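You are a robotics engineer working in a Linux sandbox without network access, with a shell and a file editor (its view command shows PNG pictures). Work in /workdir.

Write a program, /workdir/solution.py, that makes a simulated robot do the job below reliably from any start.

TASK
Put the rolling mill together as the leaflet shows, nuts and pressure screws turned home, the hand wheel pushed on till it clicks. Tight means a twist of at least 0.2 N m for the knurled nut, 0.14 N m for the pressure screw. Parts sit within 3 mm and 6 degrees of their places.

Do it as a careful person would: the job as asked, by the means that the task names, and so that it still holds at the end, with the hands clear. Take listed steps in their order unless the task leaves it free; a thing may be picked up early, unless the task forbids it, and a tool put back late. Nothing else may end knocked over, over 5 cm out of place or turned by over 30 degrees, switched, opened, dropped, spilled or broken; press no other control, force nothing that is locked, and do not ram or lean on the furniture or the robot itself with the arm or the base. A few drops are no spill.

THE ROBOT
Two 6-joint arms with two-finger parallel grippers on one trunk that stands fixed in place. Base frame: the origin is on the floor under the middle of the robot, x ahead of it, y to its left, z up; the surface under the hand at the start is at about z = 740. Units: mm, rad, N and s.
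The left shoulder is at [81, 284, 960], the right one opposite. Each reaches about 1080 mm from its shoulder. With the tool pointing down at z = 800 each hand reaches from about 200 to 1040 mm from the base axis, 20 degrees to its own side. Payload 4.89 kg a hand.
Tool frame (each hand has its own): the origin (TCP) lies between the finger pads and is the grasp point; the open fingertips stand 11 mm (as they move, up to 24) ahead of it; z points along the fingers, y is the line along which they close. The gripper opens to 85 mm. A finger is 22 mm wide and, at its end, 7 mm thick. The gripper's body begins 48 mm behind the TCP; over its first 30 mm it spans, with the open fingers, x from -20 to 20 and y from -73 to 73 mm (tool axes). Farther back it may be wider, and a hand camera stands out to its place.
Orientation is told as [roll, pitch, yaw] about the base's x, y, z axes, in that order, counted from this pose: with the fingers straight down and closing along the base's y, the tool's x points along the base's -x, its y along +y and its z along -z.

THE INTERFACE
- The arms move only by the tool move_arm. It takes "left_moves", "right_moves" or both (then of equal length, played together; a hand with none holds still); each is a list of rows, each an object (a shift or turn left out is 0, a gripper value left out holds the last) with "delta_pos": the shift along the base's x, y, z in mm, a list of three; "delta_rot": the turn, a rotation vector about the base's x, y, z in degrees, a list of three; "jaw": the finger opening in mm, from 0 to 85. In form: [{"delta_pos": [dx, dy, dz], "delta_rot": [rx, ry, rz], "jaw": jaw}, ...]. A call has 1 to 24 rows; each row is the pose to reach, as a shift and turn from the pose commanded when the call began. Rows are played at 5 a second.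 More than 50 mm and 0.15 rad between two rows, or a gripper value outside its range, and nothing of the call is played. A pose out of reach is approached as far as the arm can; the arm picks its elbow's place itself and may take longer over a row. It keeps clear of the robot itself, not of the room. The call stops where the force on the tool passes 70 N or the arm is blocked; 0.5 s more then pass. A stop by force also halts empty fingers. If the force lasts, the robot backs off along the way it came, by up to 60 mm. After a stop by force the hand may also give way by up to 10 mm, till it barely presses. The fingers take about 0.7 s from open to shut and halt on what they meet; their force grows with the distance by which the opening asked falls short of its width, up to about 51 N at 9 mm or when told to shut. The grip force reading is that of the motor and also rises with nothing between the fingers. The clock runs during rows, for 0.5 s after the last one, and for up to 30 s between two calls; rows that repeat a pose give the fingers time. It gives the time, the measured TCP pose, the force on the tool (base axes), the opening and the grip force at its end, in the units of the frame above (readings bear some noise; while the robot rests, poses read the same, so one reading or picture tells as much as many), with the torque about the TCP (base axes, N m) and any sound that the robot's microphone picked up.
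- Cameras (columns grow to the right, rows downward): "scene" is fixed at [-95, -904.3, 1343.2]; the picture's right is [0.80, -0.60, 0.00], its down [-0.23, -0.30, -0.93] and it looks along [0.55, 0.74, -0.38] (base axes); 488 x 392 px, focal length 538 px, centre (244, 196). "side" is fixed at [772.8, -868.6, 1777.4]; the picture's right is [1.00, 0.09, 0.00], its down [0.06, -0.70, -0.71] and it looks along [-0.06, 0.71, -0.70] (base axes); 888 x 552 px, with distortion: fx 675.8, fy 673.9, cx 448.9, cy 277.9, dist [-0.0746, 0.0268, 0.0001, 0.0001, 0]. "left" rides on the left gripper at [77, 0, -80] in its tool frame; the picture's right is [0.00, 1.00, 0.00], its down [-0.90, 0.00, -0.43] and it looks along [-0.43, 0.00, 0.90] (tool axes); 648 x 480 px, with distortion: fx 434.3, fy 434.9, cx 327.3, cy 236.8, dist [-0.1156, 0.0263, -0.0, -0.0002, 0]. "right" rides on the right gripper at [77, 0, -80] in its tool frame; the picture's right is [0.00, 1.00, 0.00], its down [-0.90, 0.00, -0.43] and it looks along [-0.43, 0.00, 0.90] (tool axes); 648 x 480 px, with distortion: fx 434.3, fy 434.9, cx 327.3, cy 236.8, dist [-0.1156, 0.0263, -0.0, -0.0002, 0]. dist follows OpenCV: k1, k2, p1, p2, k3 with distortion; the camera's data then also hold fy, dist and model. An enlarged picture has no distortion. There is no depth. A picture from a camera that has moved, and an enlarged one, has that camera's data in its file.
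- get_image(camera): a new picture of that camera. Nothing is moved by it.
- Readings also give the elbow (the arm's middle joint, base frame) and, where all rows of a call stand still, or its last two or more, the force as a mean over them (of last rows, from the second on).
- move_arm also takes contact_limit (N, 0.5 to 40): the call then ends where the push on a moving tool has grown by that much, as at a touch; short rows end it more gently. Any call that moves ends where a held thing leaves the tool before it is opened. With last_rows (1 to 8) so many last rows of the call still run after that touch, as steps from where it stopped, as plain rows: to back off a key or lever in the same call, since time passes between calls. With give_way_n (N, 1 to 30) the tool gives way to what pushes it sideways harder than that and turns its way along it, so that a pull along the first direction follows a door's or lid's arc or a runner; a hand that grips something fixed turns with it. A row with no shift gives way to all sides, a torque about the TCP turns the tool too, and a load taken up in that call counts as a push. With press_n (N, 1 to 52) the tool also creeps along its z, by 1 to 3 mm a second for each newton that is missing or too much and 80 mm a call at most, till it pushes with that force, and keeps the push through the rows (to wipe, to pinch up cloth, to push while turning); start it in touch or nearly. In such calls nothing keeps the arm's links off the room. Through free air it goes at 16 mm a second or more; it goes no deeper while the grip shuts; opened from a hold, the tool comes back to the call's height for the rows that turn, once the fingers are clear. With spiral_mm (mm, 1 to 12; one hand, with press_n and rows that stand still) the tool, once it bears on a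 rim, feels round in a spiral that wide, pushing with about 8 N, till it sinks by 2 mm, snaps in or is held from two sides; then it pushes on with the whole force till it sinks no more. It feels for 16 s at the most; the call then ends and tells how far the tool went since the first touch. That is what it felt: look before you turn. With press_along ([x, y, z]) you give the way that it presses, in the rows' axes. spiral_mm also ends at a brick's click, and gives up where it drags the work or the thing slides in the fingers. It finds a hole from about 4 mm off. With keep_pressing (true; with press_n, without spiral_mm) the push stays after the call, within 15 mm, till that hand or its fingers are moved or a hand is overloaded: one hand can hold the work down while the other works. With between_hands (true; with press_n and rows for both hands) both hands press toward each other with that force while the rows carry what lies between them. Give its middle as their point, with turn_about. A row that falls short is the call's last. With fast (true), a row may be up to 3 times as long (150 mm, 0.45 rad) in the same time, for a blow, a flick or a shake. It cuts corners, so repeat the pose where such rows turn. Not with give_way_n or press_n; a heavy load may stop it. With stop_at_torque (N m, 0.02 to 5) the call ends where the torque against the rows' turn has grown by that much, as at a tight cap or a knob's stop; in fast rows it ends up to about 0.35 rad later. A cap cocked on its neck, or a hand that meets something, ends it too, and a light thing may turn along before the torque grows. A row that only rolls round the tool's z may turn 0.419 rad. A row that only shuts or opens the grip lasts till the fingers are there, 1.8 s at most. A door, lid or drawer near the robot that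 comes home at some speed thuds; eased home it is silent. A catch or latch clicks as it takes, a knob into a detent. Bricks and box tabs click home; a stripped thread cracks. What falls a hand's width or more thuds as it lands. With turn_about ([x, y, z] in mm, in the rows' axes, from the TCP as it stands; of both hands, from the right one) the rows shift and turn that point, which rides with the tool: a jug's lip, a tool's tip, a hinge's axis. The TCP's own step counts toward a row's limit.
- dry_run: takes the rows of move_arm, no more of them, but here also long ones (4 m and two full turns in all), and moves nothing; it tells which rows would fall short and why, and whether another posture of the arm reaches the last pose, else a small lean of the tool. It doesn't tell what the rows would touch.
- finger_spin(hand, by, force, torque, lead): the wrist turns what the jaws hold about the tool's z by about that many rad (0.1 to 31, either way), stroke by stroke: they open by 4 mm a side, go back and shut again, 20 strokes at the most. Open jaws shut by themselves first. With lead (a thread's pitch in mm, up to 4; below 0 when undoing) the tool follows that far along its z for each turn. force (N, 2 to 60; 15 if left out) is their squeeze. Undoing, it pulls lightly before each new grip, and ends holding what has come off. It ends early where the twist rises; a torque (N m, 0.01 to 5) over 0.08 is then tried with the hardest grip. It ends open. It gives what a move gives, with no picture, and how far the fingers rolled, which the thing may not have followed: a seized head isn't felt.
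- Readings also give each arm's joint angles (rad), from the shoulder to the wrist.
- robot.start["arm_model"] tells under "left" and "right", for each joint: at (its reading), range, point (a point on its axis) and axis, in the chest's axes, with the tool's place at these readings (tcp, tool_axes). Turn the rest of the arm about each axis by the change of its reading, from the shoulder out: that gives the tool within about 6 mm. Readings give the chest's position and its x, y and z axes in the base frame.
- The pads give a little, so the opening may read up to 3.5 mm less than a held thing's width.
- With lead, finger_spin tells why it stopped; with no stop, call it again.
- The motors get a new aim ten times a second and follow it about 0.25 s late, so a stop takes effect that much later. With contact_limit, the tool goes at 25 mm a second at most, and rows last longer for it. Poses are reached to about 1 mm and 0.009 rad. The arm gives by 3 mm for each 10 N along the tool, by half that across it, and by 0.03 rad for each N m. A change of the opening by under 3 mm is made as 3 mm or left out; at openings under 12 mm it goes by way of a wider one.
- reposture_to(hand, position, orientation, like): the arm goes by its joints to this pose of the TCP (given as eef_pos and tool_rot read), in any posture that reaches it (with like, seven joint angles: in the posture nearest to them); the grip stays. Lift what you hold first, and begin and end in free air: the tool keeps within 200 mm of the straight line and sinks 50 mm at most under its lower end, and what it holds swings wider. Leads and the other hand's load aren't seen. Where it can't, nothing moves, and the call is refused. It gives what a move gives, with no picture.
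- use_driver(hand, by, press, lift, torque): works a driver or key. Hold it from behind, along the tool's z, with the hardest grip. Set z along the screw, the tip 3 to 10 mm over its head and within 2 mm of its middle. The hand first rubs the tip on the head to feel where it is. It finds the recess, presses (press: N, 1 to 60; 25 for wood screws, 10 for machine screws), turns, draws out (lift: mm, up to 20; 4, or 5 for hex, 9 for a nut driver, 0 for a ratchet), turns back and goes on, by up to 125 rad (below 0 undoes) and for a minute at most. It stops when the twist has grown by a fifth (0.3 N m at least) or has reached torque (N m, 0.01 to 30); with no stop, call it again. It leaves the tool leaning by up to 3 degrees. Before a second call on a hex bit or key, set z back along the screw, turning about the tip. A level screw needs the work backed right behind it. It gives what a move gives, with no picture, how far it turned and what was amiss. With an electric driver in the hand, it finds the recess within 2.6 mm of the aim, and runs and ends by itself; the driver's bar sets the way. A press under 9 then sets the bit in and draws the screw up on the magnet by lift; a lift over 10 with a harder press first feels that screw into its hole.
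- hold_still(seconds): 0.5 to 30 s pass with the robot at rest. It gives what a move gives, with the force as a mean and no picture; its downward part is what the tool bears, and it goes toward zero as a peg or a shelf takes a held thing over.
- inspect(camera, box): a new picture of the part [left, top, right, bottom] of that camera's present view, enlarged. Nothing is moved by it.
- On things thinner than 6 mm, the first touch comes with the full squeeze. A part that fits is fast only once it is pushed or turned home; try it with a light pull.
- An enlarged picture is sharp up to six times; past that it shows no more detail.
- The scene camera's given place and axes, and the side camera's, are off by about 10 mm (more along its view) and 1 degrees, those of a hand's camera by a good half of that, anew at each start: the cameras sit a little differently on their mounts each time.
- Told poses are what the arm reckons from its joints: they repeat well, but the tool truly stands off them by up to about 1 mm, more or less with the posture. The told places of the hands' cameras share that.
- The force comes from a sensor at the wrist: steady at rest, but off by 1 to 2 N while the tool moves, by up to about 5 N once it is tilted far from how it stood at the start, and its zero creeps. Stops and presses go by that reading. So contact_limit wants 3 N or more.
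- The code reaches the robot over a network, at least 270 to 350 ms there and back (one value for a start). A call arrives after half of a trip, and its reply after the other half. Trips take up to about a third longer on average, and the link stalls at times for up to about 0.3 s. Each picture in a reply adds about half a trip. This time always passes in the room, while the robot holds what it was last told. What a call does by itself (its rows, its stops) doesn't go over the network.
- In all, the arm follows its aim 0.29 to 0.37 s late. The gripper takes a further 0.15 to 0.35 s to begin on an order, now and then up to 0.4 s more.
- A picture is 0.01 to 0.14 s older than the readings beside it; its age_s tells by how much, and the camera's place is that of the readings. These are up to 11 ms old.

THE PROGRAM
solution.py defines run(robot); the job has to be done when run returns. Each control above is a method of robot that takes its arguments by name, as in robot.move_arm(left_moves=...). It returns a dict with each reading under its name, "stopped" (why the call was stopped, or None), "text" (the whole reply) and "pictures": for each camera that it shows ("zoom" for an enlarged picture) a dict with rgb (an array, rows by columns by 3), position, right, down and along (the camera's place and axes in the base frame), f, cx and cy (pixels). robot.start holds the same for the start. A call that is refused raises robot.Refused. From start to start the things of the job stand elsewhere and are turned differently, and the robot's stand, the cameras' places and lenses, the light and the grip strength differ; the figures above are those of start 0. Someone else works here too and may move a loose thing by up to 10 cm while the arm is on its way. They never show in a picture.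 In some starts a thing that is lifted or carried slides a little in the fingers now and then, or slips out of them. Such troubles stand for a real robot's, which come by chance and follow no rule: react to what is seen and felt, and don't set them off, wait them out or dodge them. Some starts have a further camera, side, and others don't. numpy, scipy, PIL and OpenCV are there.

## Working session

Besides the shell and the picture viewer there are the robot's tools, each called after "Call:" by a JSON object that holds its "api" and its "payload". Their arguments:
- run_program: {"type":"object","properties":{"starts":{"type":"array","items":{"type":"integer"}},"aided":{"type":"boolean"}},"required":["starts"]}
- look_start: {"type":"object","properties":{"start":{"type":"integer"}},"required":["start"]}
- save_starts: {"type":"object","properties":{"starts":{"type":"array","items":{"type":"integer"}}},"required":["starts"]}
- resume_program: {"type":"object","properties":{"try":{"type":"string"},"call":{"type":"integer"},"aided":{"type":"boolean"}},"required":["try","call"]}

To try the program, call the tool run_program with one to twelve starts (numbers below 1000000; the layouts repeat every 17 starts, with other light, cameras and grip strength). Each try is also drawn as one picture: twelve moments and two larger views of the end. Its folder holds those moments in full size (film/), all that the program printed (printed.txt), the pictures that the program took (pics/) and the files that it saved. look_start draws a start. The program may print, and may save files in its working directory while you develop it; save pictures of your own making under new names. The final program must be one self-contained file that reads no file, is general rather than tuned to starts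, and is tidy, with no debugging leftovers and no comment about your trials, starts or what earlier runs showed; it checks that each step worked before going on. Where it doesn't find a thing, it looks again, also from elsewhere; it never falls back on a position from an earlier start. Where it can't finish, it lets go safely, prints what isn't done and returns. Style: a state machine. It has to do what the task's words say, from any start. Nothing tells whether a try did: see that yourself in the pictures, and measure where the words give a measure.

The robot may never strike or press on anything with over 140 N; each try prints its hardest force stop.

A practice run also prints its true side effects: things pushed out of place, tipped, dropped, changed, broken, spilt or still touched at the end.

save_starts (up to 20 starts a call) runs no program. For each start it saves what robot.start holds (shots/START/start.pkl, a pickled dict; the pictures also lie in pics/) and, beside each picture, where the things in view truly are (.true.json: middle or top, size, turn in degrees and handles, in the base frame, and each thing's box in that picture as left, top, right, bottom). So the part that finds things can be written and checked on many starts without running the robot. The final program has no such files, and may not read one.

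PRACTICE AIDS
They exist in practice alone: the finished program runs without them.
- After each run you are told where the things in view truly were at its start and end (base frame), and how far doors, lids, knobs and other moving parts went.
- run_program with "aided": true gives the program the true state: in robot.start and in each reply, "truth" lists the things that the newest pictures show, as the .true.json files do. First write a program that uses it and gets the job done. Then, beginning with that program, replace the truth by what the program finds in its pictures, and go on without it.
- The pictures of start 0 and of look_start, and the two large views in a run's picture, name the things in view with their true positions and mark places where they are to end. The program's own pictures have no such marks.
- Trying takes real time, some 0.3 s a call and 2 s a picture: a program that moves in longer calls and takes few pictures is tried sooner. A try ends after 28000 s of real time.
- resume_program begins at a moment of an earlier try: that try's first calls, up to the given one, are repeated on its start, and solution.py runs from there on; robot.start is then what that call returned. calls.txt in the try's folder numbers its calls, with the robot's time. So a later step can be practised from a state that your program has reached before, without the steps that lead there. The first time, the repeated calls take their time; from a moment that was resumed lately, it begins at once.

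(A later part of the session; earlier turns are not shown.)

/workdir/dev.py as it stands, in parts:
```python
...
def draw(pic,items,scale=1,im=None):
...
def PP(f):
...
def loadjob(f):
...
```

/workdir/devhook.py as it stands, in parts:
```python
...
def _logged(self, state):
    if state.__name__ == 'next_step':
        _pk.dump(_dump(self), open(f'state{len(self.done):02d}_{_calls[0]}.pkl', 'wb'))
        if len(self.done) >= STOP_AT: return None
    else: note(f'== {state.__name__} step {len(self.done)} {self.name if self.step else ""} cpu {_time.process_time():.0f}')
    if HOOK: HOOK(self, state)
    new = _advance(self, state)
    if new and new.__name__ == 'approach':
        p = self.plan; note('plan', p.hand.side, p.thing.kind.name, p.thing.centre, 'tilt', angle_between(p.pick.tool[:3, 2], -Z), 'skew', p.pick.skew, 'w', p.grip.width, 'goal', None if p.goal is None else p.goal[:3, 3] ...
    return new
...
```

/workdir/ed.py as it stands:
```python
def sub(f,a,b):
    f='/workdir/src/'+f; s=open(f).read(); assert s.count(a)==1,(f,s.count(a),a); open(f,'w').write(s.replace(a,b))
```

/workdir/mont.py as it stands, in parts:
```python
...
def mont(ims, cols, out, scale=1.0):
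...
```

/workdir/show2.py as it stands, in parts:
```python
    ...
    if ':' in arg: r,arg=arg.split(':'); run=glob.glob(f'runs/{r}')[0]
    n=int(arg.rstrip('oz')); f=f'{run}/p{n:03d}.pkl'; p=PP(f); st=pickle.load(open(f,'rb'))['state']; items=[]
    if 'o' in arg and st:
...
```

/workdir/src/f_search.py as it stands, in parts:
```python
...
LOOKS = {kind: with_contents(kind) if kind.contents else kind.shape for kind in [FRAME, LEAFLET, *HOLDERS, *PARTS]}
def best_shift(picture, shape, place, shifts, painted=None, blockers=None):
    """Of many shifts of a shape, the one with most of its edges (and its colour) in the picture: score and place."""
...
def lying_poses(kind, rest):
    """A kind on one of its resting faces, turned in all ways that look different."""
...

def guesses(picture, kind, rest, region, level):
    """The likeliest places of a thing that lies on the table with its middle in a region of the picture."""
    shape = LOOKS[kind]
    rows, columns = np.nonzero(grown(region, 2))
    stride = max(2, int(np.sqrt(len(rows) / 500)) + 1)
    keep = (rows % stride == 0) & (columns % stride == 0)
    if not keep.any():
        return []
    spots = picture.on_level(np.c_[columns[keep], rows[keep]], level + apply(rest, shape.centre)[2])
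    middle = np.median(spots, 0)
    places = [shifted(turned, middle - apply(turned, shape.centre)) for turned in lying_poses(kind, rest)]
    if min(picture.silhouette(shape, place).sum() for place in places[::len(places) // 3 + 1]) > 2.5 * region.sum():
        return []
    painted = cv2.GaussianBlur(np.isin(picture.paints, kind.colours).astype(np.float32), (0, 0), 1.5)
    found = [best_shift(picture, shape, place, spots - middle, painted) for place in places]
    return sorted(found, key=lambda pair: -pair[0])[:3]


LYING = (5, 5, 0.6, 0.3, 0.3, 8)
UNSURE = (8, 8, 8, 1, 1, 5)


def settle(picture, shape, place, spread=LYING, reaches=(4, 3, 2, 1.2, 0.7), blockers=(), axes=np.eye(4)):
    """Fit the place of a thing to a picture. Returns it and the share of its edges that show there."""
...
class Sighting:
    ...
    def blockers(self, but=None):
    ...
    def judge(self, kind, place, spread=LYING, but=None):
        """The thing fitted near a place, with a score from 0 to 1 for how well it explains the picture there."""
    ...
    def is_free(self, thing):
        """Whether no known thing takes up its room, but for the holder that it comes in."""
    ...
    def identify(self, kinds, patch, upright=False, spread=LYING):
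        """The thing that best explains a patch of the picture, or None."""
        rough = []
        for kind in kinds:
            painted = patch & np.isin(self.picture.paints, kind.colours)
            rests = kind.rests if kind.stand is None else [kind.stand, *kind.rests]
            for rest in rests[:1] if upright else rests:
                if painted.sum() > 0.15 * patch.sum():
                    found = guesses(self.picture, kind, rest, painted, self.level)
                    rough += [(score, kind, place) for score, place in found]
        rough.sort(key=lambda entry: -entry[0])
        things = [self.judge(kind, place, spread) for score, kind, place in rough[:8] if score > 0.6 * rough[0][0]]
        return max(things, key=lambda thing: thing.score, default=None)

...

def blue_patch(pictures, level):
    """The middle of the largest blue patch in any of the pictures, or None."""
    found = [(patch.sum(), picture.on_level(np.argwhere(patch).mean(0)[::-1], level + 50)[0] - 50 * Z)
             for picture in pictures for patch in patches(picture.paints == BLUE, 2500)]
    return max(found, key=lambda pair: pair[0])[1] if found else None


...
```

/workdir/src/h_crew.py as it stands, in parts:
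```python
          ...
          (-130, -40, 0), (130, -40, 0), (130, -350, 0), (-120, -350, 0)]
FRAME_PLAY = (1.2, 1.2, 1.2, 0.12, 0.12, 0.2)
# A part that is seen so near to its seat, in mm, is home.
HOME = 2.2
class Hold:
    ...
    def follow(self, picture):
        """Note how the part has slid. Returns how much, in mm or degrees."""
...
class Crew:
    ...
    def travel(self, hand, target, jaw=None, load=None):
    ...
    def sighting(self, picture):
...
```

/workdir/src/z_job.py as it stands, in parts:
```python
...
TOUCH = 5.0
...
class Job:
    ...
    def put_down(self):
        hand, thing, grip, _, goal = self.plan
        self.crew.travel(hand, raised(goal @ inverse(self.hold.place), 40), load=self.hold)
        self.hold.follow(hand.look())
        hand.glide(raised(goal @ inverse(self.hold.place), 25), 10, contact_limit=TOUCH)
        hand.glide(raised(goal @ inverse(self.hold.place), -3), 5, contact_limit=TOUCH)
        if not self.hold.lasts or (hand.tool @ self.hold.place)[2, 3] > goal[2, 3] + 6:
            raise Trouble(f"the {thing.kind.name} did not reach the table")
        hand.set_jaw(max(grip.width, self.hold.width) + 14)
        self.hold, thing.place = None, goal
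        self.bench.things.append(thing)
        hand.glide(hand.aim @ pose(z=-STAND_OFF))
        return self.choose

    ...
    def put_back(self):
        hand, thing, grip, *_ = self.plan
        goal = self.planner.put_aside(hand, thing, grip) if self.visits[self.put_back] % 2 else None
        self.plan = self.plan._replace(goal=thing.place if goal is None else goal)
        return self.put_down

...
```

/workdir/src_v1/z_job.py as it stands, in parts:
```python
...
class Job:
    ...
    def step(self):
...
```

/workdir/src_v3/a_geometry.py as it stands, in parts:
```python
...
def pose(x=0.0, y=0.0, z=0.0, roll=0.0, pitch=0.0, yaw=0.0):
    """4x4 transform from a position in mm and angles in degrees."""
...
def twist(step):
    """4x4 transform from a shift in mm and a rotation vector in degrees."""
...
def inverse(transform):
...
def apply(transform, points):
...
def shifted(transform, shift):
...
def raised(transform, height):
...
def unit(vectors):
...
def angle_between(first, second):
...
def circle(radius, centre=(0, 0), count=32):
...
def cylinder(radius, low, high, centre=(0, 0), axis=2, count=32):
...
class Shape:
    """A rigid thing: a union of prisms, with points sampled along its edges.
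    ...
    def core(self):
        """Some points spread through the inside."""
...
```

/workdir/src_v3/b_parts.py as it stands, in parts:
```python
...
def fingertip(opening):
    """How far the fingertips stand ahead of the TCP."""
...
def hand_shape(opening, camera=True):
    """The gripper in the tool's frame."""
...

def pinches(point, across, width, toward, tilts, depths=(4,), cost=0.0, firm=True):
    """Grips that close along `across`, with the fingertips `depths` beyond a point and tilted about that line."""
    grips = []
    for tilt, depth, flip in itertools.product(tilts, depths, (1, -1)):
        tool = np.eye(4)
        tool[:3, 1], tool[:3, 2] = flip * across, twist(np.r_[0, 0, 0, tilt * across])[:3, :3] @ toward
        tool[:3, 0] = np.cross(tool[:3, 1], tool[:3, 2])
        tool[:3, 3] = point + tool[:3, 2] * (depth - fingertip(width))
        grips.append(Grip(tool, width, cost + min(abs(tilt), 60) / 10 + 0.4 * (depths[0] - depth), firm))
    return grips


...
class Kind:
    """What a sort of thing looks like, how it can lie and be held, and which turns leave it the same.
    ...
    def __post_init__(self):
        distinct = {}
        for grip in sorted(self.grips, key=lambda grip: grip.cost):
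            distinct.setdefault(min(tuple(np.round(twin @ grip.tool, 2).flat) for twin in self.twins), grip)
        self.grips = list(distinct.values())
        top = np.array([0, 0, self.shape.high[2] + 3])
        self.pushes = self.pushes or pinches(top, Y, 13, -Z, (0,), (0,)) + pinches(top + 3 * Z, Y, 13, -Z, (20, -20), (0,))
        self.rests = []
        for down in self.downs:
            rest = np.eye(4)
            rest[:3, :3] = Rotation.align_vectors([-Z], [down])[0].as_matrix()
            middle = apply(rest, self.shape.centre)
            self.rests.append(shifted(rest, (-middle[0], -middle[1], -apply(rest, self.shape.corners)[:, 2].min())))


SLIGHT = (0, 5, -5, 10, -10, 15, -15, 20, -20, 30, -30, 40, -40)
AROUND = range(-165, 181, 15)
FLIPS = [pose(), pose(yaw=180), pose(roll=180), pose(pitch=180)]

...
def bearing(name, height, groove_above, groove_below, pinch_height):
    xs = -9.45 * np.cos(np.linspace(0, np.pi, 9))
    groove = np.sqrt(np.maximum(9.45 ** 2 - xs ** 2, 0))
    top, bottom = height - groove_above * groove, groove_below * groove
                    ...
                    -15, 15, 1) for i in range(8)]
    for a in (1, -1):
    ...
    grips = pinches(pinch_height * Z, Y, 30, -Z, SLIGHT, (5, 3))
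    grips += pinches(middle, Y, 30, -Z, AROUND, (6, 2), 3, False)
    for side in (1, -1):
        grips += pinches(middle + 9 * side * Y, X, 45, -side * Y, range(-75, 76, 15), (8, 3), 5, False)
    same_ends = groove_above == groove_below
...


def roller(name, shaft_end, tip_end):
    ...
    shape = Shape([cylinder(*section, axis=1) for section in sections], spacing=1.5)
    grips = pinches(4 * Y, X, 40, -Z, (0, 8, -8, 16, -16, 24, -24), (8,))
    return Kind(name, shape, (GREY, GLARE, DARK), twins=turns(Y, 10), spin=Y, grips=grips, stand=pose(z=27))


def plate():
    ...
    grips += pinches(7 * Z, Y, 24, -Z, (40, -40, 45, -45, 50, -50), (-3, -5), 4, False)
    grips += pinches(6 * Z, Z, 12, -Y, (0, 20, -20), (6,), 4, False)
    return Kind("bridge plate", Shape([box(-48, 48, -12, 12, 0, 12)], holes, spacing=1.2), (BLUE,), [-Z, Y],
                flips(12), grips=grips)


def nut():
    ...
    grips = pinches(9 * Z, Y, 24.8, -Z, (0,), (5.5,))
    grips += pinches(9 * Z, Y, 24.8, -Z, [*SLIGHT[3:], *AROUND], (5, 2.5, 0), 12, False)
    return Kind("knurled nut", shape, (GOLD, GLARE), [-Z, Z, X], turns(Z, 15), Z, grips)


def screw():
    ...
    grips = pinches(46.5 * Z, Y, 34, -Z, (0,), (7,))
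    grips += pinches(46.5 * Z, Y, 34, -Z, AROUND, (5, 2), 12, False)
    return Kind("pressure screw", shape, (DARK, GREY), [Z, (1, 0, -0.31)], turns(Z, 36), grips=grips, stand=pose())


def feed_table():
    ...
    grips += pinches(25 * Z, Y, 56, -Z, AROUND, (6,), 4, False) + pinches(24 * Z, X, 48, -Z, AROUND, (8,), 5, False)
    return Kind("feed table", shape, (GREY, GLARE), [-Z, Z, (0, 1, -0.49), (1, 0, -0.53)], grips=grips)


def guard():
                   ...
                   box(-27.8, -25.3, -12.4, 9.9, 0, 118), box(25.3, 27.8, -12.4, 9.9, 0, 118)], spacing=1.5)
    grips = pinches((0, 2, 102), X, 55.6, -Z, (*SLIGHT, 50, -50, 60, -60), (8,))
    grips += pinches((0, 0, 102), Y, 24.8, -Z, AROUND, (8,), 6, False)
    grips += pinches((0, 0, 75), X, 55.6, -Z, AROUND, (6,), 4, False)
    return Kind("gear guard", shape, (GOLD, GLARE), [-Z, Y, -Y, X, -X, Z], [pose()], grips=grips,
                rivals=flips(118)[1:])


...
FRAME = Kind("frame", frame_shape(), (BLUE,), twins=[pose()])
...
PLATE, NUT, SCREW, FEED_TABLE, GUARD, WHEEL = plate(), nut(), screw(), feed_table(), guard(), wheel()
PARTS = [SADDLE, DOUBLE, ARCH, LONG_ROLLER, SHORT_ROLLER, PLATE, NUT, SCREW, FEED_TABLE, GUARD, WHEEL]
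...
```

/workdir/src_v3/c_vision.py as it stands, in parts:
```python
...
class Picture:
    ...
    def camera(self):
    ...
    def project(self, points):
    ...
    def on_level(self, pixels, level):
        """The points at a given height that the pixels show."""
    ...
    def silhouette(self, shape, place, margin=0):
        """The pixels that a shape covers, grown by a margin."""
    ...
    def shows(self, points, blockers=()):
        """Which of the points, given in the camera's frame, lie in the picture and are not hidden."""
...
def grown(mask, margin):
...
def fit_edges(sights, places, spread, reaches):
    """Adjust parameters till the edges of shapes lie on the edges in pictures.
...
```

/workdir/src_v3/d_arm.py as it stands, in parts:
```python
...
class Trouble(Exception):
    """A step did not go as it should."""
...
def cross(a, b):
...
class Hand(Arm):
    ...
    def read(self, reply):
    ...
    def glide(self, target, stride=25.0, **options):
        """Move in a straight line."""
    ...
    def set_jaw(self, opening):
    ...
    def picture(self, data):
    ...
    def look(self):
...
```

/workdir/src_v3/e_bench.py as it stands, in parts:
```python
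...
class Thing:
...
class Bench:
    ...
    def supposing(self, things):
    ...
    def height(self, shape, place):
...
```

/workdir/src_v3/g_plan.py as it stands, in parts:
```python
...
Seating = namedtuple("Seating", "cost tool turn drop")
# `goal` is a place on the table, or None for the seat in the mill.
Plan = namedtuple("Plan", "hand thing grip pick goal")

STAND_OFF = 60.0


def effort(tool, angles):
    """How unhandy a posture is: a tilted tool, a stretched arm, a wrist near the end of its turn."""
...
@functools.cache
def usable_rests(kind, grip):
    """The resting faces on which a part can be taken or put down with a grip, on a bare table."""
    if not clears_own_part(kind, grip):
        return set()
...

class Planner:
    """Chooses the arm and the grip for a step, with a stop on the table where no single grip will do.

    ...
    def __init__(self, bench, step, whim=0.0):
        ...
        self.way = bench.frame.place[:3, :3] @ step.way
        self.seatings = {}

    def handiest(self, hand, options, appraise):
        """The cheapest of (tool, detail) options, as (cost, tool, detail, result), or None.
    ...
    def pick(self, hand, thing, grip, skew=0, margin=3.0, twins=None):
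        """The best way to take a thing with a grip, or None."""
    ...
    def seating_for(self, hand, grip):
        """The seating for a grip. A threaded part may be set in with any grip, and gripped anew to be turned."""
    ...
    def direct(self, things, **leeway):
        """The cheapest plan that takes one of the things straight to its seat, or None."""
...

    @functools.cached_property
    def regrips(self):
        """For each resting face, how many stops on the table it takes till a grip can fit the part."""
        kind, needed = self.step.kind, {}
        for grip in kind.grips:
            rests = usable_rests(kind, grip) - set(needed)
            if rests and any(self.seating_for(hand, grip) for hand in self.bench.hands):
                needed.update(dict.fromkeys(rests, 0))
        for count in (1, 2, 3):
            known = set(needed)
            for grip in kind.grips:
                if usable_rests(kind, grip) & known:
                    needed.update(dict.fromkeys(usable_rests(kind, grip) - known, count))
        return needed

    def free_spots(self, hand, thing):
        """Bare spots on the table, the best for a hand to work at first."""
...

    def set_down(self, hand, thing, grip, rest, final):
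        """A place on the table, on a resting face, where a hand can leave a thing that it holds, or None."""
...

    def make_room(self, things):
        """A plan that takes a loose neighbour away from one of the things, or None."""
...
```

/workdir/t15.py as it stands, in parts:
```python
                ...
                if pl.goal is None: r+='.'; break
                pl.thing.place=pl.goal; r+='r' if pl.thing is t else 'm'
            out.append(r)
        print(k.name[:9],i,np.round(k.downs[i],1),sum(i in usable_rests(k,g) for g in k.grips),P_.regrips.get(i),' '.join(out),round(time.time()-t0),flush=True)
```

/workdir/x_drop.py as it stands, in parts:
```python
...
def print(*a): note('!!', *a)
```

```bash
cd /workdir; cp -r src src_v4; cat > e1.py <<'EOF'
from ed import sub
sub('b_parts.py','''def pinches(point, across, width, toward, tilts, depths=(4,), cost=0.0, firm=True):
    """Grips that close along `across`, with the fingertips `depths` beyond a point and tilted about that line."""
''','''def pinches(point, across, width, toward, tilts, depths=(4,), cost=0.0, firm=True, aside=0.0):
    """Grips that close along `across`, with the fingertips `depths` beyond a point and tilted about that line.

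    aside: how far tilted fingers are drawn up along their tips, to pinch a low part with their corners.
    """
''')
sub('b_parts.py','''        tool[:3, 3] = point + tool[:3, 2] * (depth - fingertip(width))
''','''        tool[:3, 3] = point + tool[:3, :3] @ (-aside * np.sign(tool[:3, 0] @ toward), 0, depth - fingertip(width))
''')
sub('b_parts.py','''AROUND = range(-165, 181, 15)
''','''STEEP = (37, -37, 45, -45, 53, -53, 60, -60)
AROUND = range(-165, 181, 15)
''')
sub('b_parts.py','''    grips += pinches(middle, Y, 30, -Z, AROUND, (6, 2), 3, False)
''','''    grips += pinches(middle, Y, 30, -Z, AROUND, (6, 2, -2), 3, False)
''')
sub('b_parts.py','''range(-75, 76, 15), (8, 3), 5, False)''','''range(-75, 76, 15), (8, 3, 0), 5, False)''')
sub('b_parts.py','''    grips = pinches(4 * Y, X, 40, -Z, (0, 8, -8, 16, -16, 24, -24), (8,))
''','''    grips = pinches(4 * Y, X, 40, -Z, (0, 8, -8, 16, -16, 24, -24), (8,))
    grips += [grip for y in (4, 22, -22) for grip in pinches(y * Y, X, 40, -Z, SLIGHT, (7, 3), 5, y == 4)]
''')
sub('b_parts.py','''    grips += pinches(6 * Z, Z, 12, -Y, (0, 20, -20), (6,), 4, False)
''','''    grips += pinches(6 * Z, Z, 12, -Y, (0, 20, -20), (2, -3), 4, False)
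''')
sub('b_parts.py','''(5, 2.5, 0), 12, False)
''','''(5, 2.5, 0), 12, False)
    grips += pinches(7.5 * Z, Y, 24.8, Z, STEEP, (3,), 12, False, 8)
''')
sub('b_parts.py','''    grips += pinches(46.5 * Z, Y, 34, -Z, AROUND, (5, 2), 12, False)
''','''    grips += pinches(46.5 * Z, Y, 34, -Z, AROUND, (5, 2), 12, False) + pinches(24 * Z, Y, 10, Z, STEEP, (6,), 16, False)
''')
sub('b_parts.py','''    return Kind("feed table",''','''    grips += pinches(9 * Z, Y, 34, Z, STEEP, (4,), 5, False) + pinches(9 * Z, X, 24, Z, STEEP, (2,), 6, False)
    return Kind("feed table",''')
sub('b_parts.py','''    grips += pinches((0, 0, 75), X, 55.6, -Z, AROUND, (6,), 4, False)
''','''    grips += pinches((0, 0, 75), X, 55.6, -Z, AROUND, (6, 1), 4, False)
''')
sub('b_parts.py','''(*SLIGHT, 50, -50, 60, -60), (8,))''','''(*SLIGHT, 50, -50, 60, -60), (8, 3))''')

sub('g_plan.py','''# `goal` is a place on the table, or None for the seat in the mill.
''','''# A part's place on the table, and the pose from which it is let go to get there.
Goal = namedtuple("Goal", "cost rest release")
# `goal` is None for the seat in the mill.
''')
sub('g_plan.py','''def usable_rests(kind, grip):
    """The resting faces on which a part can be taken or put down with a grip, on a bare table."""
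''','''def takings(kind, grip):
    """The resting faces from which a grip can take a part, on a bare table."""
''')
sub('g_plan.py','''class Planner:
''','''def tipped_poses(kind, lying, axis):
    """A lying part as it is tipped about an axis, for as long as it would fall back: (angle, pose) pairs."""
    corners, weight = kind.shape.corners, kind.shape.core.mean(0)
    yield 0, lying
    for angle in range(5, 60, 5):
        tipped = twist(np.r_[0, 0, 0, angle * axis]) @ lying
        pivot = corners[np.argmin(apply(tipped, corners)[:, 2])]
        if np.cross(axis, apply(tipped, weight) - apply(tipped, pivot))[2] < 2:
            return
        yield angle, shifted(tipped, apply(lying, pivot) * (1, 1, 0) - apply(tipped, pivot))


@functools.cache
def leavings(kind, grip):
    """The goal for each resting face on which a grip can leave a part, on a bare table.

    Where the hand would meet the table first, the part is let fall or tip over a little.
    """
    corners = np.vstack([hand_shape(round(grip.width + more)).corners for more in (0, LET_GO)])
    goals = {}
    for (index, rest), twin in itertools.product(enumerate(kind.rests), kind.twins):
        forward = (rest @ twin @ grip.tool)[:3, 2]
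        for angle, tipped in tipped_poses(kind, rest @ twin, unit(np.cross(Z, forward))) if forward[2] < 0.3 else ():
            tool = tipped @ grip.tool
            fall = max(0.0, 4.5 - apply(tool, corners)[:, 2].min())
            cost = angle / 5 + fall / 2 + angle_between(tool[:3, 2], -Z) / 12
            if tool[2, 2] < -0.55 and fall < 8 and (index not in goals or cost < goals[index].cost):
                goals[index] = Goal(cost, rest @ twin, raised(tipped, fall))
    return goals


class Planner:
''')
sub('g_plan.py','''STAND_OFF = 60.0
''','''STAND_OFF = 60.0
# How much the fingers open to leave a part on the table.
LET_GO = 12
''')
s=open('src/g_plan.py').read()
a=s.index('    @functools.cached_property\n    def regrips'); b=s.index('    def free_spots')
s=s[:a]+'''    @functools.cached_property
    def stages(self):
        """The stops on the table that lead to a grip which fits the part: (grip, goal) pairs, last stop first."""
        kind, stages = self.step.kind, []
        faces, known = set(), set()
        for grip in kind.grips:
            if takings(kind, grip) - faces and any(self.seating_for(hand, grip) for hand in self.bench.hands):
                faces |= takings(kind, grip)
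        while faces:
            known |= faces
            stage = [(grip, goal) for grip in kind.grips for index, goal in leavings(kind, grip).items() if index in faces]
            stages.append(sorted(stage, key=lambda pair: pair[0].cost + pair[1].cost))
            faces = {index for grip, _ in stage for index in takings(kind, grip)} - known
        return stages

'''+s[b:]
a=s.index('    def set_down'); b=s.index('    def make_room')
s=s[:a]+'''    def set_down(self, hand, thing, grip, goal, stage=None):
        """A goal moved to where a hand can leave a thing so, and from where it can go on to the stage after; or None."""
        others = [other for other in self.bench.things if other is not thing]

        def appraise(_, spot):
            there = Thing(thing.kind, spot @ goal.rest)
            with self.bench.supposing(others):
                if not self.pick(hand, Thing(thing.kind, spot @ goal.release), grip, twins=[pose()]):
                    return None
            with self.bench.supposing([*others, there]):
                fine = stage is None or (self.advance([there], stage - 1) if stage else self.direct([there]))
            return (0, None) if fine else None

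        for point in itertools.islice(self.free_spots(hand, thing), 0, 30, 3):
            spots = [pose(*point, yaw=yaw) for yaw in range(0, 360, 15)]
            best = self.handiest(hand, [(spot @ goal.release @ grip.tool, spot) for spot in spots], appraise)
            if best:
                return Goal(best[0], best[2] @ goal.rest, best[2] @ goal.release)
        return None

    def advance(self, things, stage, **leeway):
        """A plan that takes one of the things to a stop of the given stage, or None."""
        for (grip, goal), hand, thing in itertools.product(self.stages[stage], self.bench.hands, things):
            if (hand, grip, stage) not in self.dead_ends and (pick := self.pick(hand, thing, grip, **leeway)):
                if placed := self.set_down(hand, thing, grip, goal, stage):
                    return Plan(hand, thing, grip, pick, placed)
                self.dead_ends.add((hand, grip, stage))
        return None

    def relay(self, things, **leeway):
        """A plan that brings one of the things nearer to a pose from which it can be fitted, or None."""
        return next(filter(None, (self.advance(things, stage, **leeway) for stage in range(len(self.stages)))), None)

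    def put_aside(self, hand, thing, grip):
        """Any free place on the table for a thing that a hand holds, or None. What comes in a holder stays there."""
        goals = sorted(leavings(thing.kind, grip).values(), key=lambda goal: goal.cost) if thing.kind.stand is None else ()
        return next(filter(None, (self.set_down(hand, thing, grip, goal) for goal in goals)), None)

'''+s[b:]
s=s.replace('        self.seatings = {}\n','        self.seatings, self.dead_ends = {}, set()\n')
open('src/g_plan.py','w').write(s)
sub('z_job.py','''        self.crew.travel(hand, raised(goal @ inverse(self.hold.place), 40), load=self.hold)
        self.hold.follow(hand.look())
        hand.glide(raised(goal @ inverse(self.hold.place), 25), 10, contact_limit=TOUCH)
        hand.glide(raised(goal @ inverse(self.hold.place), -3), 5, contact_limit=TOUCH)
        if not self.hold.lasts or (hand.tool @ self.hold.place)[2, 3] > goal[2, 3] + 6:
            raise Trouble(f"the {thing.kind.name} did not reach the table")
        hand.set_jaw(max(grip.width, self.hold.width) + 14)
        self.hold, thing.place = None, goal
''','''        self.crew.travel(hand, raised(goal.release @ inverse(self.hold.place), 40), load=self.hold)
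        self.hold.follow(hand.look())
        tool = goal.release @ inverse(self.hold.place)
        hand.glide(raised(tool, 25), 10, contact_limit=TOUCH)
        hand.glide(raised(tool, -3), 5, contact_limit=TOUCH)
        if not self.hold.lasts or hand.tool[2, 3] > tool[2, 3] + 6:
            raise Trouble(f"the {thing.kind.name} did not reach the table")
        hand.set_jaw(max(grip.width, self.hold.width) + LET_GO)
        self.hold, thing.place = None, goal.rest
''')
sub('z_job.py','''goal=thing.place if goal is None else goal)''','''goal=goal or Goal(0, thing.place, thing.place))''')
EOF
python3 e1.py
sed -i 's/None if p.goal is None else p.goal\[:3, 3\]/p.goal and p.goal.rest[:3, 3]/' devhook.py
sed -i 's/pl.thing.place=pl.goal;/pl.thing.place=pl.goal.rest;/; s/sum(i in usable_rests(k,g) for g in k.grips),P_.regrips.get(i)/sum(i in takings(k,g) for g in k.grips)/' t15.py t7.py
sed -i "s/r+='r' if pl.thing is t else 'm'/r+=('r' if pl.thing is t else 'm')+(f'<{np.linalg.norm(difference(pl.goal.rest,pl.goal.release)[3:]):.0f},{b.height(k.shape,pl.goal.release):.0f}>')/" t15.py
export OMP_NUM_THREADS=1 OPENBLAS_NUM_THREADS=1; (timeout 560 python3 t15.py 4 saddle double arch plate roller > o1.txt 2>&1 &  timeout 560 python3 t15.py 4 nut screw feed guard > o2.txt 2>&1; wait); cat o1.txt o2.txt
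```

```text
saddle be 0 [-0. -0. -1.] 37 r<0,0>. . . . 3
saddle be 1 [0. 1. 0.] 48 r<20,0>. r<15,1>. r<20,0>. r<15,0>. 9
saddle be 2 [1. 0. 0.] 54 r<35,0>. r<10,1>. r<15,1>. r<15,0>. 4
saddle be 3 [0. 0. 1.] 21 r<5,0>r<5,0>. r<0,0>r<15,1>. r<0,0>r<15,0>. r<0,0>r<20,0>. 6
long roll 0 [-0. -0. -1.] 170 . . . . 1
double be 0 [-0. -0. -1.] 71 r<0,0>. r<0,0>. . . 2
double be 1 [0. 1. 0.] 24 r<0,0>. r<0,0>. r<5,0>. r<0,0>. 3
double be 2 [1. 0. 0.] 30 r<5,0>. r<0,0>. X(gap10,x1048) r<5,0>. 7
short rol 0 [-0. -0. -1.] 170 . . . . 1
arch bear 0 [-0. -0. -1.] 71 r<0,0>. . . . 12
arch bear 1 [0. 1. 0.] 48 r<20,0>. r<35,5>. r<5,0>. r<20,0>. 6
arch bear 2 [1. 0. 0.] 54 r<0,0>. r<0,0>. r<0,0>. r<0,0>. 8
arch bear 3 [0. 0. 1.] 45 r<10,0>. r<35,7>. r<0,0>. r<0,0>. 8
bridge pl 0 [-0. -0. -1.] 32 . . . . 5
bridge pl 1 [0. 1. 0.] 6 r<35,1>. r<35,0>. r<35,1>. r<35,1>. 6
knurled n 0 [-0. -0. -1.] 20 . . . . 1
knurled n 1 [0. 0. 1.] 10 r<10,0>. r<10,0>. r<10,0>. r<10,0>. 76
knurled n 2 [1. 0. 0.] 43 . . r<0,0>. . 34
pressure  0 [0. 0. 1.] 8 r<10,0>. r<10,1>. r<10,0>. r<10,0>. 6
pressure  1 [ 1.   0.  -0.3] 32 r<0,0>. . . . 5
feed tabl 0 [-0. -0. -1.] 135 . . . r<0,0>. 7
feed tabl 1 [0. 0. 1.] 14 r<10,0>. r<10,0>. r<25,0>. r<10,0>. 50
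feed tabl 2 [ 0.   1.  -0.5] 17 r<0,0>. r<0,0>. r<0,0>. r<0,0>. 18
feed tabl 3 [ 1.   0.  -0.5] 83 r<0,0>. . r<0,0>. r<0,0>. 34
gear guar 0 [-0. -0. -1.] 122 . . . . 2
gear guar 1 [0. 1. 0.] 23 r<5,0>. r<5,0>. X(gap30,x835) r<5,0>. 15
gear guar 2 [-0. -1. -0.] 29 r<0,0>. r<0,1>. r<0,0>. r<0,1>. 18
gear guar 3 [1. 0. 0.] 13 r<40,0>. r<40,0>. r<5,0>. r<0,0>. 15
gear guar 4 [-1. -0. -0.] 13 r<0,0>. r<40,0>. r<0,0>. X(gap3,x633) 23
gear guar 5 [0. 0. 1.] 18 r<40,0>. X(gap2,x854) r<5,0>r<0,0>. r<0,0>r<5,0>. 33
```

```bash
cd /workdir; export OMP_NUM_THREADS=1 OPENBLAS_NUM_THREADS=1; python3 show2.py 029_start5:23z 23oz 104 105 188 189 252 253 029_start3:101 207 208 56
```

```text
(no output)
```

View /workdir/view/a.png

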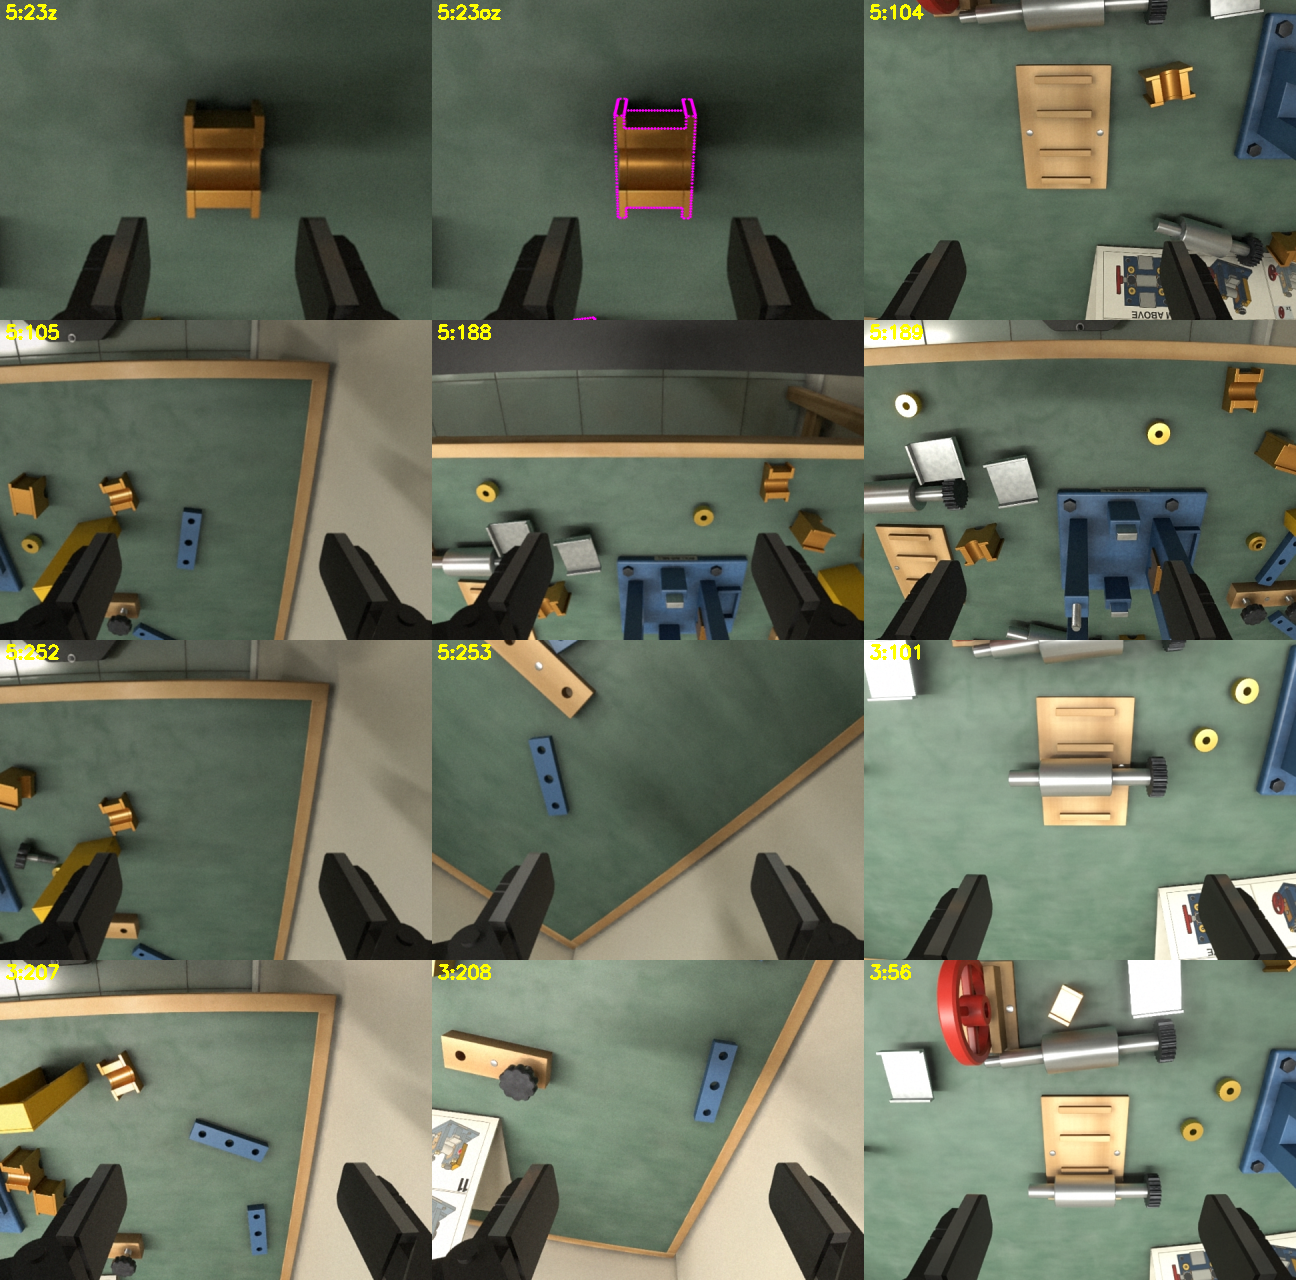

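```bash
cd /workdir; cat > e2.py <<'EOF'
from ed import sub
sub('b_parts.py','''        self.rests = []
        for down in self.downs:
            rest = np.eye(4)
            rest[:3, :3] = Rotation.align_vectors([-Z], [down])[0].as_matrix()
            middle = apply(rest, self.shape.centre)
            self.rests.append(shifted(rest, (-middle[0], -middle[1], -apply(rest, self.shape.corners)[:, 2].min())))
''','''        self.rests = [self.resting(down) for down in self.downs]

    def resting(self, down):
        """Its pose over the table with a direction of its own pointing down."""
        rest = np.eye(4)
        rest[:3, :3] = Rotation.align_vectors([-Z], [down])[0].as_matrix()
        middle = apply(rest, self.shape.centre)
        return shifted(rest, (-middle[0], -middle[1], -apply(rest, self.shape.corners)[:, 2].min()))

    @functools.cached_property
    def leanings(self):
        """Poses like the resting ones, spread over all the ways in which it can lean on something."""
        poses, taken = [], np.zeros((1, 3))
        for down in unit(np.vstack([self.downs, np.random.default_rng(0).normal(size=(3000, 3))])):
            if (taken @ down).max() < 0.97:
                poses.append(self.resting(down))
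                taken = np.vstack([taken, [twin[:3, :3] @ down for twin in self.twins]])
        return [rest for rest in poses if apply(rest, self.shape.centre)[2] < 45]
''')
sub('f_search.py','''def guesses(picture, kind, rest, region, level):
    """The likeliest places of a thing that lies on the table with its middle in a region of the picture."""
    shape = LOOKS[kind]
    rows, columns = np.nonzero(grown(region, 2))
    stride = max(2, int(np.sqrt(len(rows) / 500)) + 1)
    keep = (rows % stride == 0) & (columns % stride == 0)
    if not keep.any():
        return []
    spots = picture.on_level(np.c_[columns[keep], rows[keep]], level + apply(rest, shape.centre)[2])
    middle = np.median(spots, 0)
    places = [shifted(turned, middle - apply(turned, shape.centre)) for turned in lying_poses(kind, rest)]
    if min(picture.silhouette(shape, place).sum() for place in places[::len(places) // 3 + 1]) > 2.5 * region.sum():
        return []
    painted = cv2.GaussianBlur(np.isin(picture.paints, kind.colours).astype(np.float32), (0, 0), 1.5)
    found = [best_shift(picture, shape, place, spots - middle, painted) for place in places]
    return sorted(found, key=lambda pair: -pair[0])[:3]
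''','''def guesses(picture, kind, rests, region, level, samples=500):
    """The likeliest places of a thing that lies at a level with its middle in a region of the picture, with scores."""
    shape = LOOKS[kind]
    rows, columns = np.nonzero(grown(region, 2))
    stride = max(2, int(np.sqrt(len(rows) / samples)) + 1)
    pixels = np.c_[columns, rows][(rows % stride == 0) & (columns % stride == 0)]
    painted = cv2.GaussianBlur(np.isin(picture.paints, kind.colours).astype(np.float32), (0, 0), 1.5)
    for rest in rests if len(pixels) else ():
        spots = picture.on_level(pixels, level + apply(rest, shape.centre)[2])
        middle = np.median(spots, 0)
        places = [shifted(turned, middle - apply(turned, shape.centre)) for turned in lying_poses(kind, rest)]
        if min(picture.silhouette(shape, place).sum() for place in places[::len(places) // 3 + 1]) < 2.5 * region.sum():
            found = [best_shift(picture, shape, place, spots - middle, painted) for place in places]
            yield from sorted(found, key=lambda pair: -pair[0])[:3]
''')
sub('f_search.py','''            for rest in rests[:1] if upright else rests:
                if painted.sum() > 0.15 * patch.sum():
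                    found = guesses(self.picture, kind, rest, painted, self.level)
                    rough += [(score, kind, place) for score, place in found]
''','''            if painted.sum() > 0.15 * patch.sum():
                found = guesses(self.picture, kind, rests[:1] if upright else rests, painted, self.level)
                rough += [(score, kind, place) for score, place in found]
''')
sub('f_search.py','''UNSURE = (8, 8, 8, 1, 1, 5)
''','''UNSURE = (8, 8, 8, 1, 1, 5)
LEANING = (6, 6, 6, 8, 8, 8)
''')
sub('f_search.py','''def blue_patch(''','''def seen_by_both(sightings, kind, place):
    """A thing in any pose, fitted to two pictures from a guess that suits the first."""
    first, second = sightings
    shape = kind.shape
    place = settle(first.picture, shape, place, LEANING, (7, 5, 3, 2), first.blockers())[0]
    ray = unit(first.picture.camera[:3, 3] - apply(place, shape.centre))
    place = best_shift(second.picture, shape, place, np.outer(np.arange(-30, 50), ray))[1]
    pivot = pose(*apply(place, shape.centre))
    sights = [(sighting.picture, shape, sighting.blockers()) for sighting in sightings]

    def changed(x):
        return pivot @ twist(x) @ inverse(pivot) @ place

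    x, _, _ = fit_edges(sights, lambda x: [inverse(picture.camera) @ changed(x) for picture, *_ in sights],
                        LEANING, (4, 3, 2, 1.2, 0.8))
    scores = [sighting.judge(kind, changed(x), FRAME_PLAY).score for sighting in sightings]
    return Thing(kind, changed(x), score=float(np.sqrt(np.prod(scores))))


def find_leaning(sightings, kind, spot):
    """The best match, in two pictures, for a part that lies near a spot on or against other things; or None."""
    first = sightings[0]
    region = first.picture.silhouette(REACH_OF_SPOT, pose(*spot)) & np.isin(first.picture.paints, kind.colours)
    region &= ~np.any([first.backdrop, *(mask for thing, mask in first.masks.items() if thing.kind in PARTS)], 0)
    rough = sorted(guesses(first.picture, kind, kind.leanings, region, first.level + 5, 3000), key=lambda pair: -pair[0])
    things = [seen_by_both(sightings, kind, place) for _, place in rough[:24]]
    sound = [thing for thing in things
             if apply(thing.place, kind.shape.corners)[:, 2].min() > first.level - 4 and first.is_free(thing)]
    return max(sound, key=lambda thing: thing.score, default=None)


def blue_patch(''')
sub('f_search.py','''LYING = (5''','''REACH_OF_SPOT = Shape([cylinder(75, 0, 30, count=16)], spacing=30)
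FRAME_PLAY = (1.2, 1.2, 1.2, 0.12, 0.12, 0.2)
LYING = (5''')
sub('h_crew.py','''FRAME_PLAY = (1.2, 1.2, 1.2, 0.12, 0.12, 0.2)
''','')
EOF
python3 e2.py
cat > sheet.py <<'EOF'
# sheet.py RUN first last : contact sheet
from dev import *
run=glob.glob('runs/'+sys.argv[1])[0]; ims=[]
for n in range(int(sys.argv[2]),int(sys.argv[3])+1):
    im=cv2.resize(PP(f'{run}/p{n:03d}.pkl').rgb[...,::-1],(260,192),interpolation=cv2.INTER_AREA); im=np.ascontiguousarray(im); cv2.putText(im,str(n),(4,16),0,.6,(0,255,255),2); ims.append(im)
mont(ims,5,'view/a.png',1)
EOF
export OMP_NUM_THREADS=1 OPENBLAS_NUM_THREADS=1; python3 -c "
from dev import *
for k in PARTS: print(k.name,len(k.leanings),sum(len(lying_poses(k,r)) for r in k.leanings))"; python3 sheet.py 029_start14 113 132
```

```text
saddle bearing 69 2584
double bearing 35 1474
arch bearing 69 2789
long roller 1 126
short roller 2 216
bridge plate 29 1821
knurled nut 11 281
pressure screw 15 579
feed table 69 3536
gear guard 45 3870
hand wheel 9 436
```

View /workdir/view/a.png

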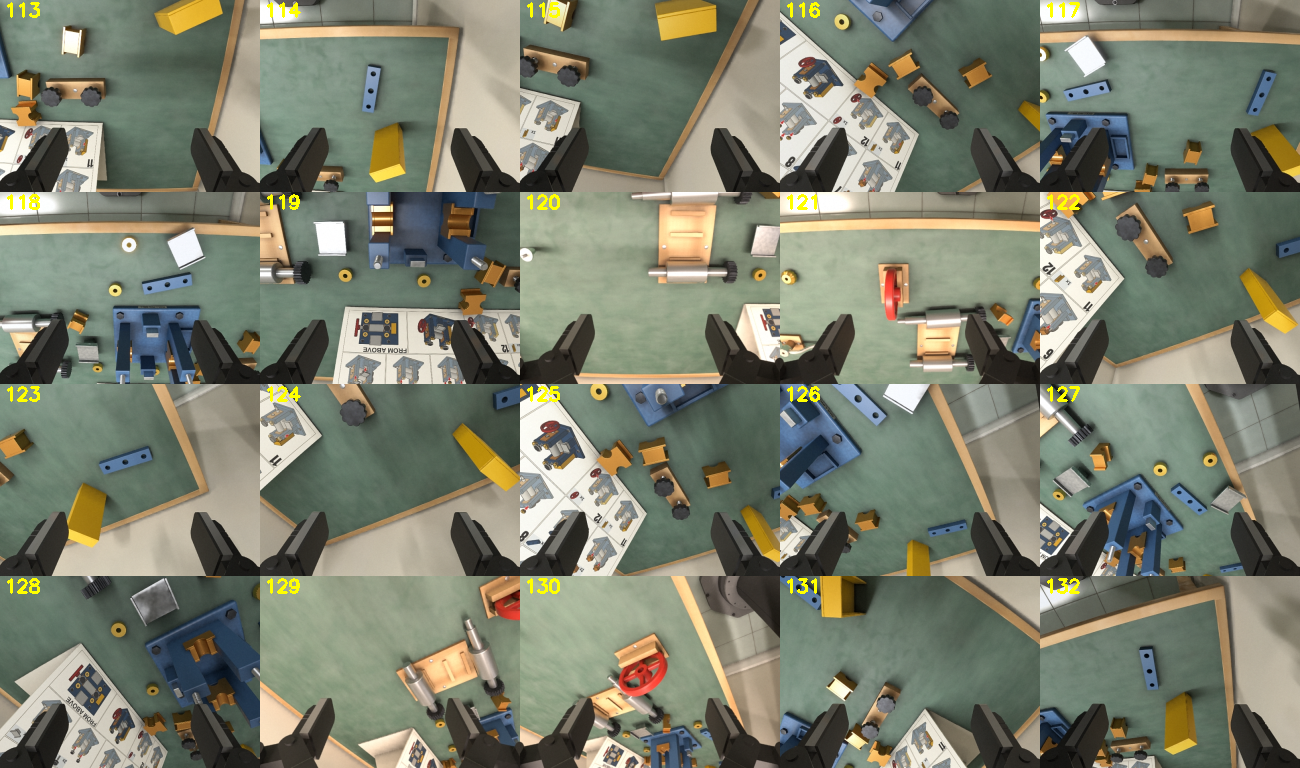

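```bash
cd /workdir; python3 - <<'EOF'
from ed import sub
sub('b_parts.py','''            if (taken @ down).max() < 0.97:''','''            if (taken @ down).max() < (0.97 if self.spin is None else 0.995):''')
EOF
cat > t16.py <<'EOF'
# t16.py run,first,last,kind,pic,px,py ... : finder for leaning parts on the two best pictures of a range
from dev import *
import time
ims=[]
for arg in sys.argv[2:]:
    r,a,b,name,n,px,py=arg.split(','); run=glob.glob('runs/'+r)[0]; kind=[k for k in PARTS if name in k.name][0]
    f=lambda n:f'{run}/p{int(n):03d}.pkl'
    job=loadjob(f(b)); spot=PP(f(n)).on_level([float(px),float(py)],750)[0]-10*Z+(15,-15,0)
    job.bench.things=[t for t in job.bench.things if not (t.kind is kind and np.linalg.norm(t.centre-spot)<45)]
    pics=[]
    for k in range(int(a),int(b)+1):
        p=PP(f(k)); pts=apply(inverse(p.camera),spot+np.c_[circle(35,count=8),np.full(8,20)]); s=job.crew.sighting(p)
        if p.shows(pts,[(t.kind.shape,t.place) for t in job.bench.things if t.kind in (FRAME,GUARD,WHEEL)]).mean()>.8: pics.append((np.linalg.norm(pts.mean(0)),k,p,s))
    pics.sort(key=lambda e:e[0]); one=pics[0]; two=next(e for e in pics if angle_between(unit(e[2].camera[:3,3]-spot),unit(one[2].camera[:3,3]-spot))>22)
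    t0=time.time(); th=find_leaning([one[3],two[3]],kind,spot)
    print(arg,one[1],two[1],round(one[0]),round(two[0]),th and (round(th.score,2),(th.centre-740*Z).round(),inverse(th.place)[:3,:3]@-Z,round(job.bench.height(kind.shape,th.place),1)),round(time.time()-t0),'s',flush=True)
    for e in (one,two):
        p=e[2]; im=draw(p,[(kind.shape,inverse(p.camera)@th.place,e[3].blockers())] if th else [],1); c=np.clip(p.project(spot+10*Z)[0].astype(int),(130,100),(518,380))
        ims.append(cv2.resize(im[c[1]-100:c[1]+100,c[0]-130:c[0]+130],(325,250)))
mont(ims,4,f'view/{sys.argv[1]}.png',1)
EOF
export OMP_NUM_THREADS=1 OPENBLAS_NUM_THREADS=1
python3 t16.py a 029_start14,113,139,double,116,235,195 029_start3,100,129,short,101,330,205 029_start5,104,130,short,104,510,355 029_start5,252,275,screw,252,55,325 2>&1 | tail; python3 sheet.py 029_start3 207 226; cp view/a.png view/b.png;  python3 t16.py a 029_start14,113,139,double,116,235,195 029_start3,100,129,short,101,330,205 029_start5,104,130,short,104,510,355 029_start5,252,275,screw,252,55,325 >/dev/null 2>&1
```

```text
029_start14,113,139,double,116,235,195 137 119 299 381 (0.24, array([707., 226.,  24.]), array([ 1.  ,  0.01, -0.01]), np.float64(1.4)) 7 s
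029_start3,100,129,short,101,330,205 128 108 292 311 (0.63, array([ 604., -185.,   26.]), array([0.13, 0.  , 0.99]), np.float64(5.4)) 4 s
029_start5,104,130,short,104,510,355 119 110 344 389 (0.43, array([700., -43.,  24.]), array([ 0.19, -0.11,  0.98]), np.float64(-0.4)) 5 s
029_start5,252,275,screw,252,55,325 262 270 300 347 (0.4, array([473., 224.,  11.]), array([-0.94, -0.07, -0.32]), np.float64(-1.3)) 4 s
```

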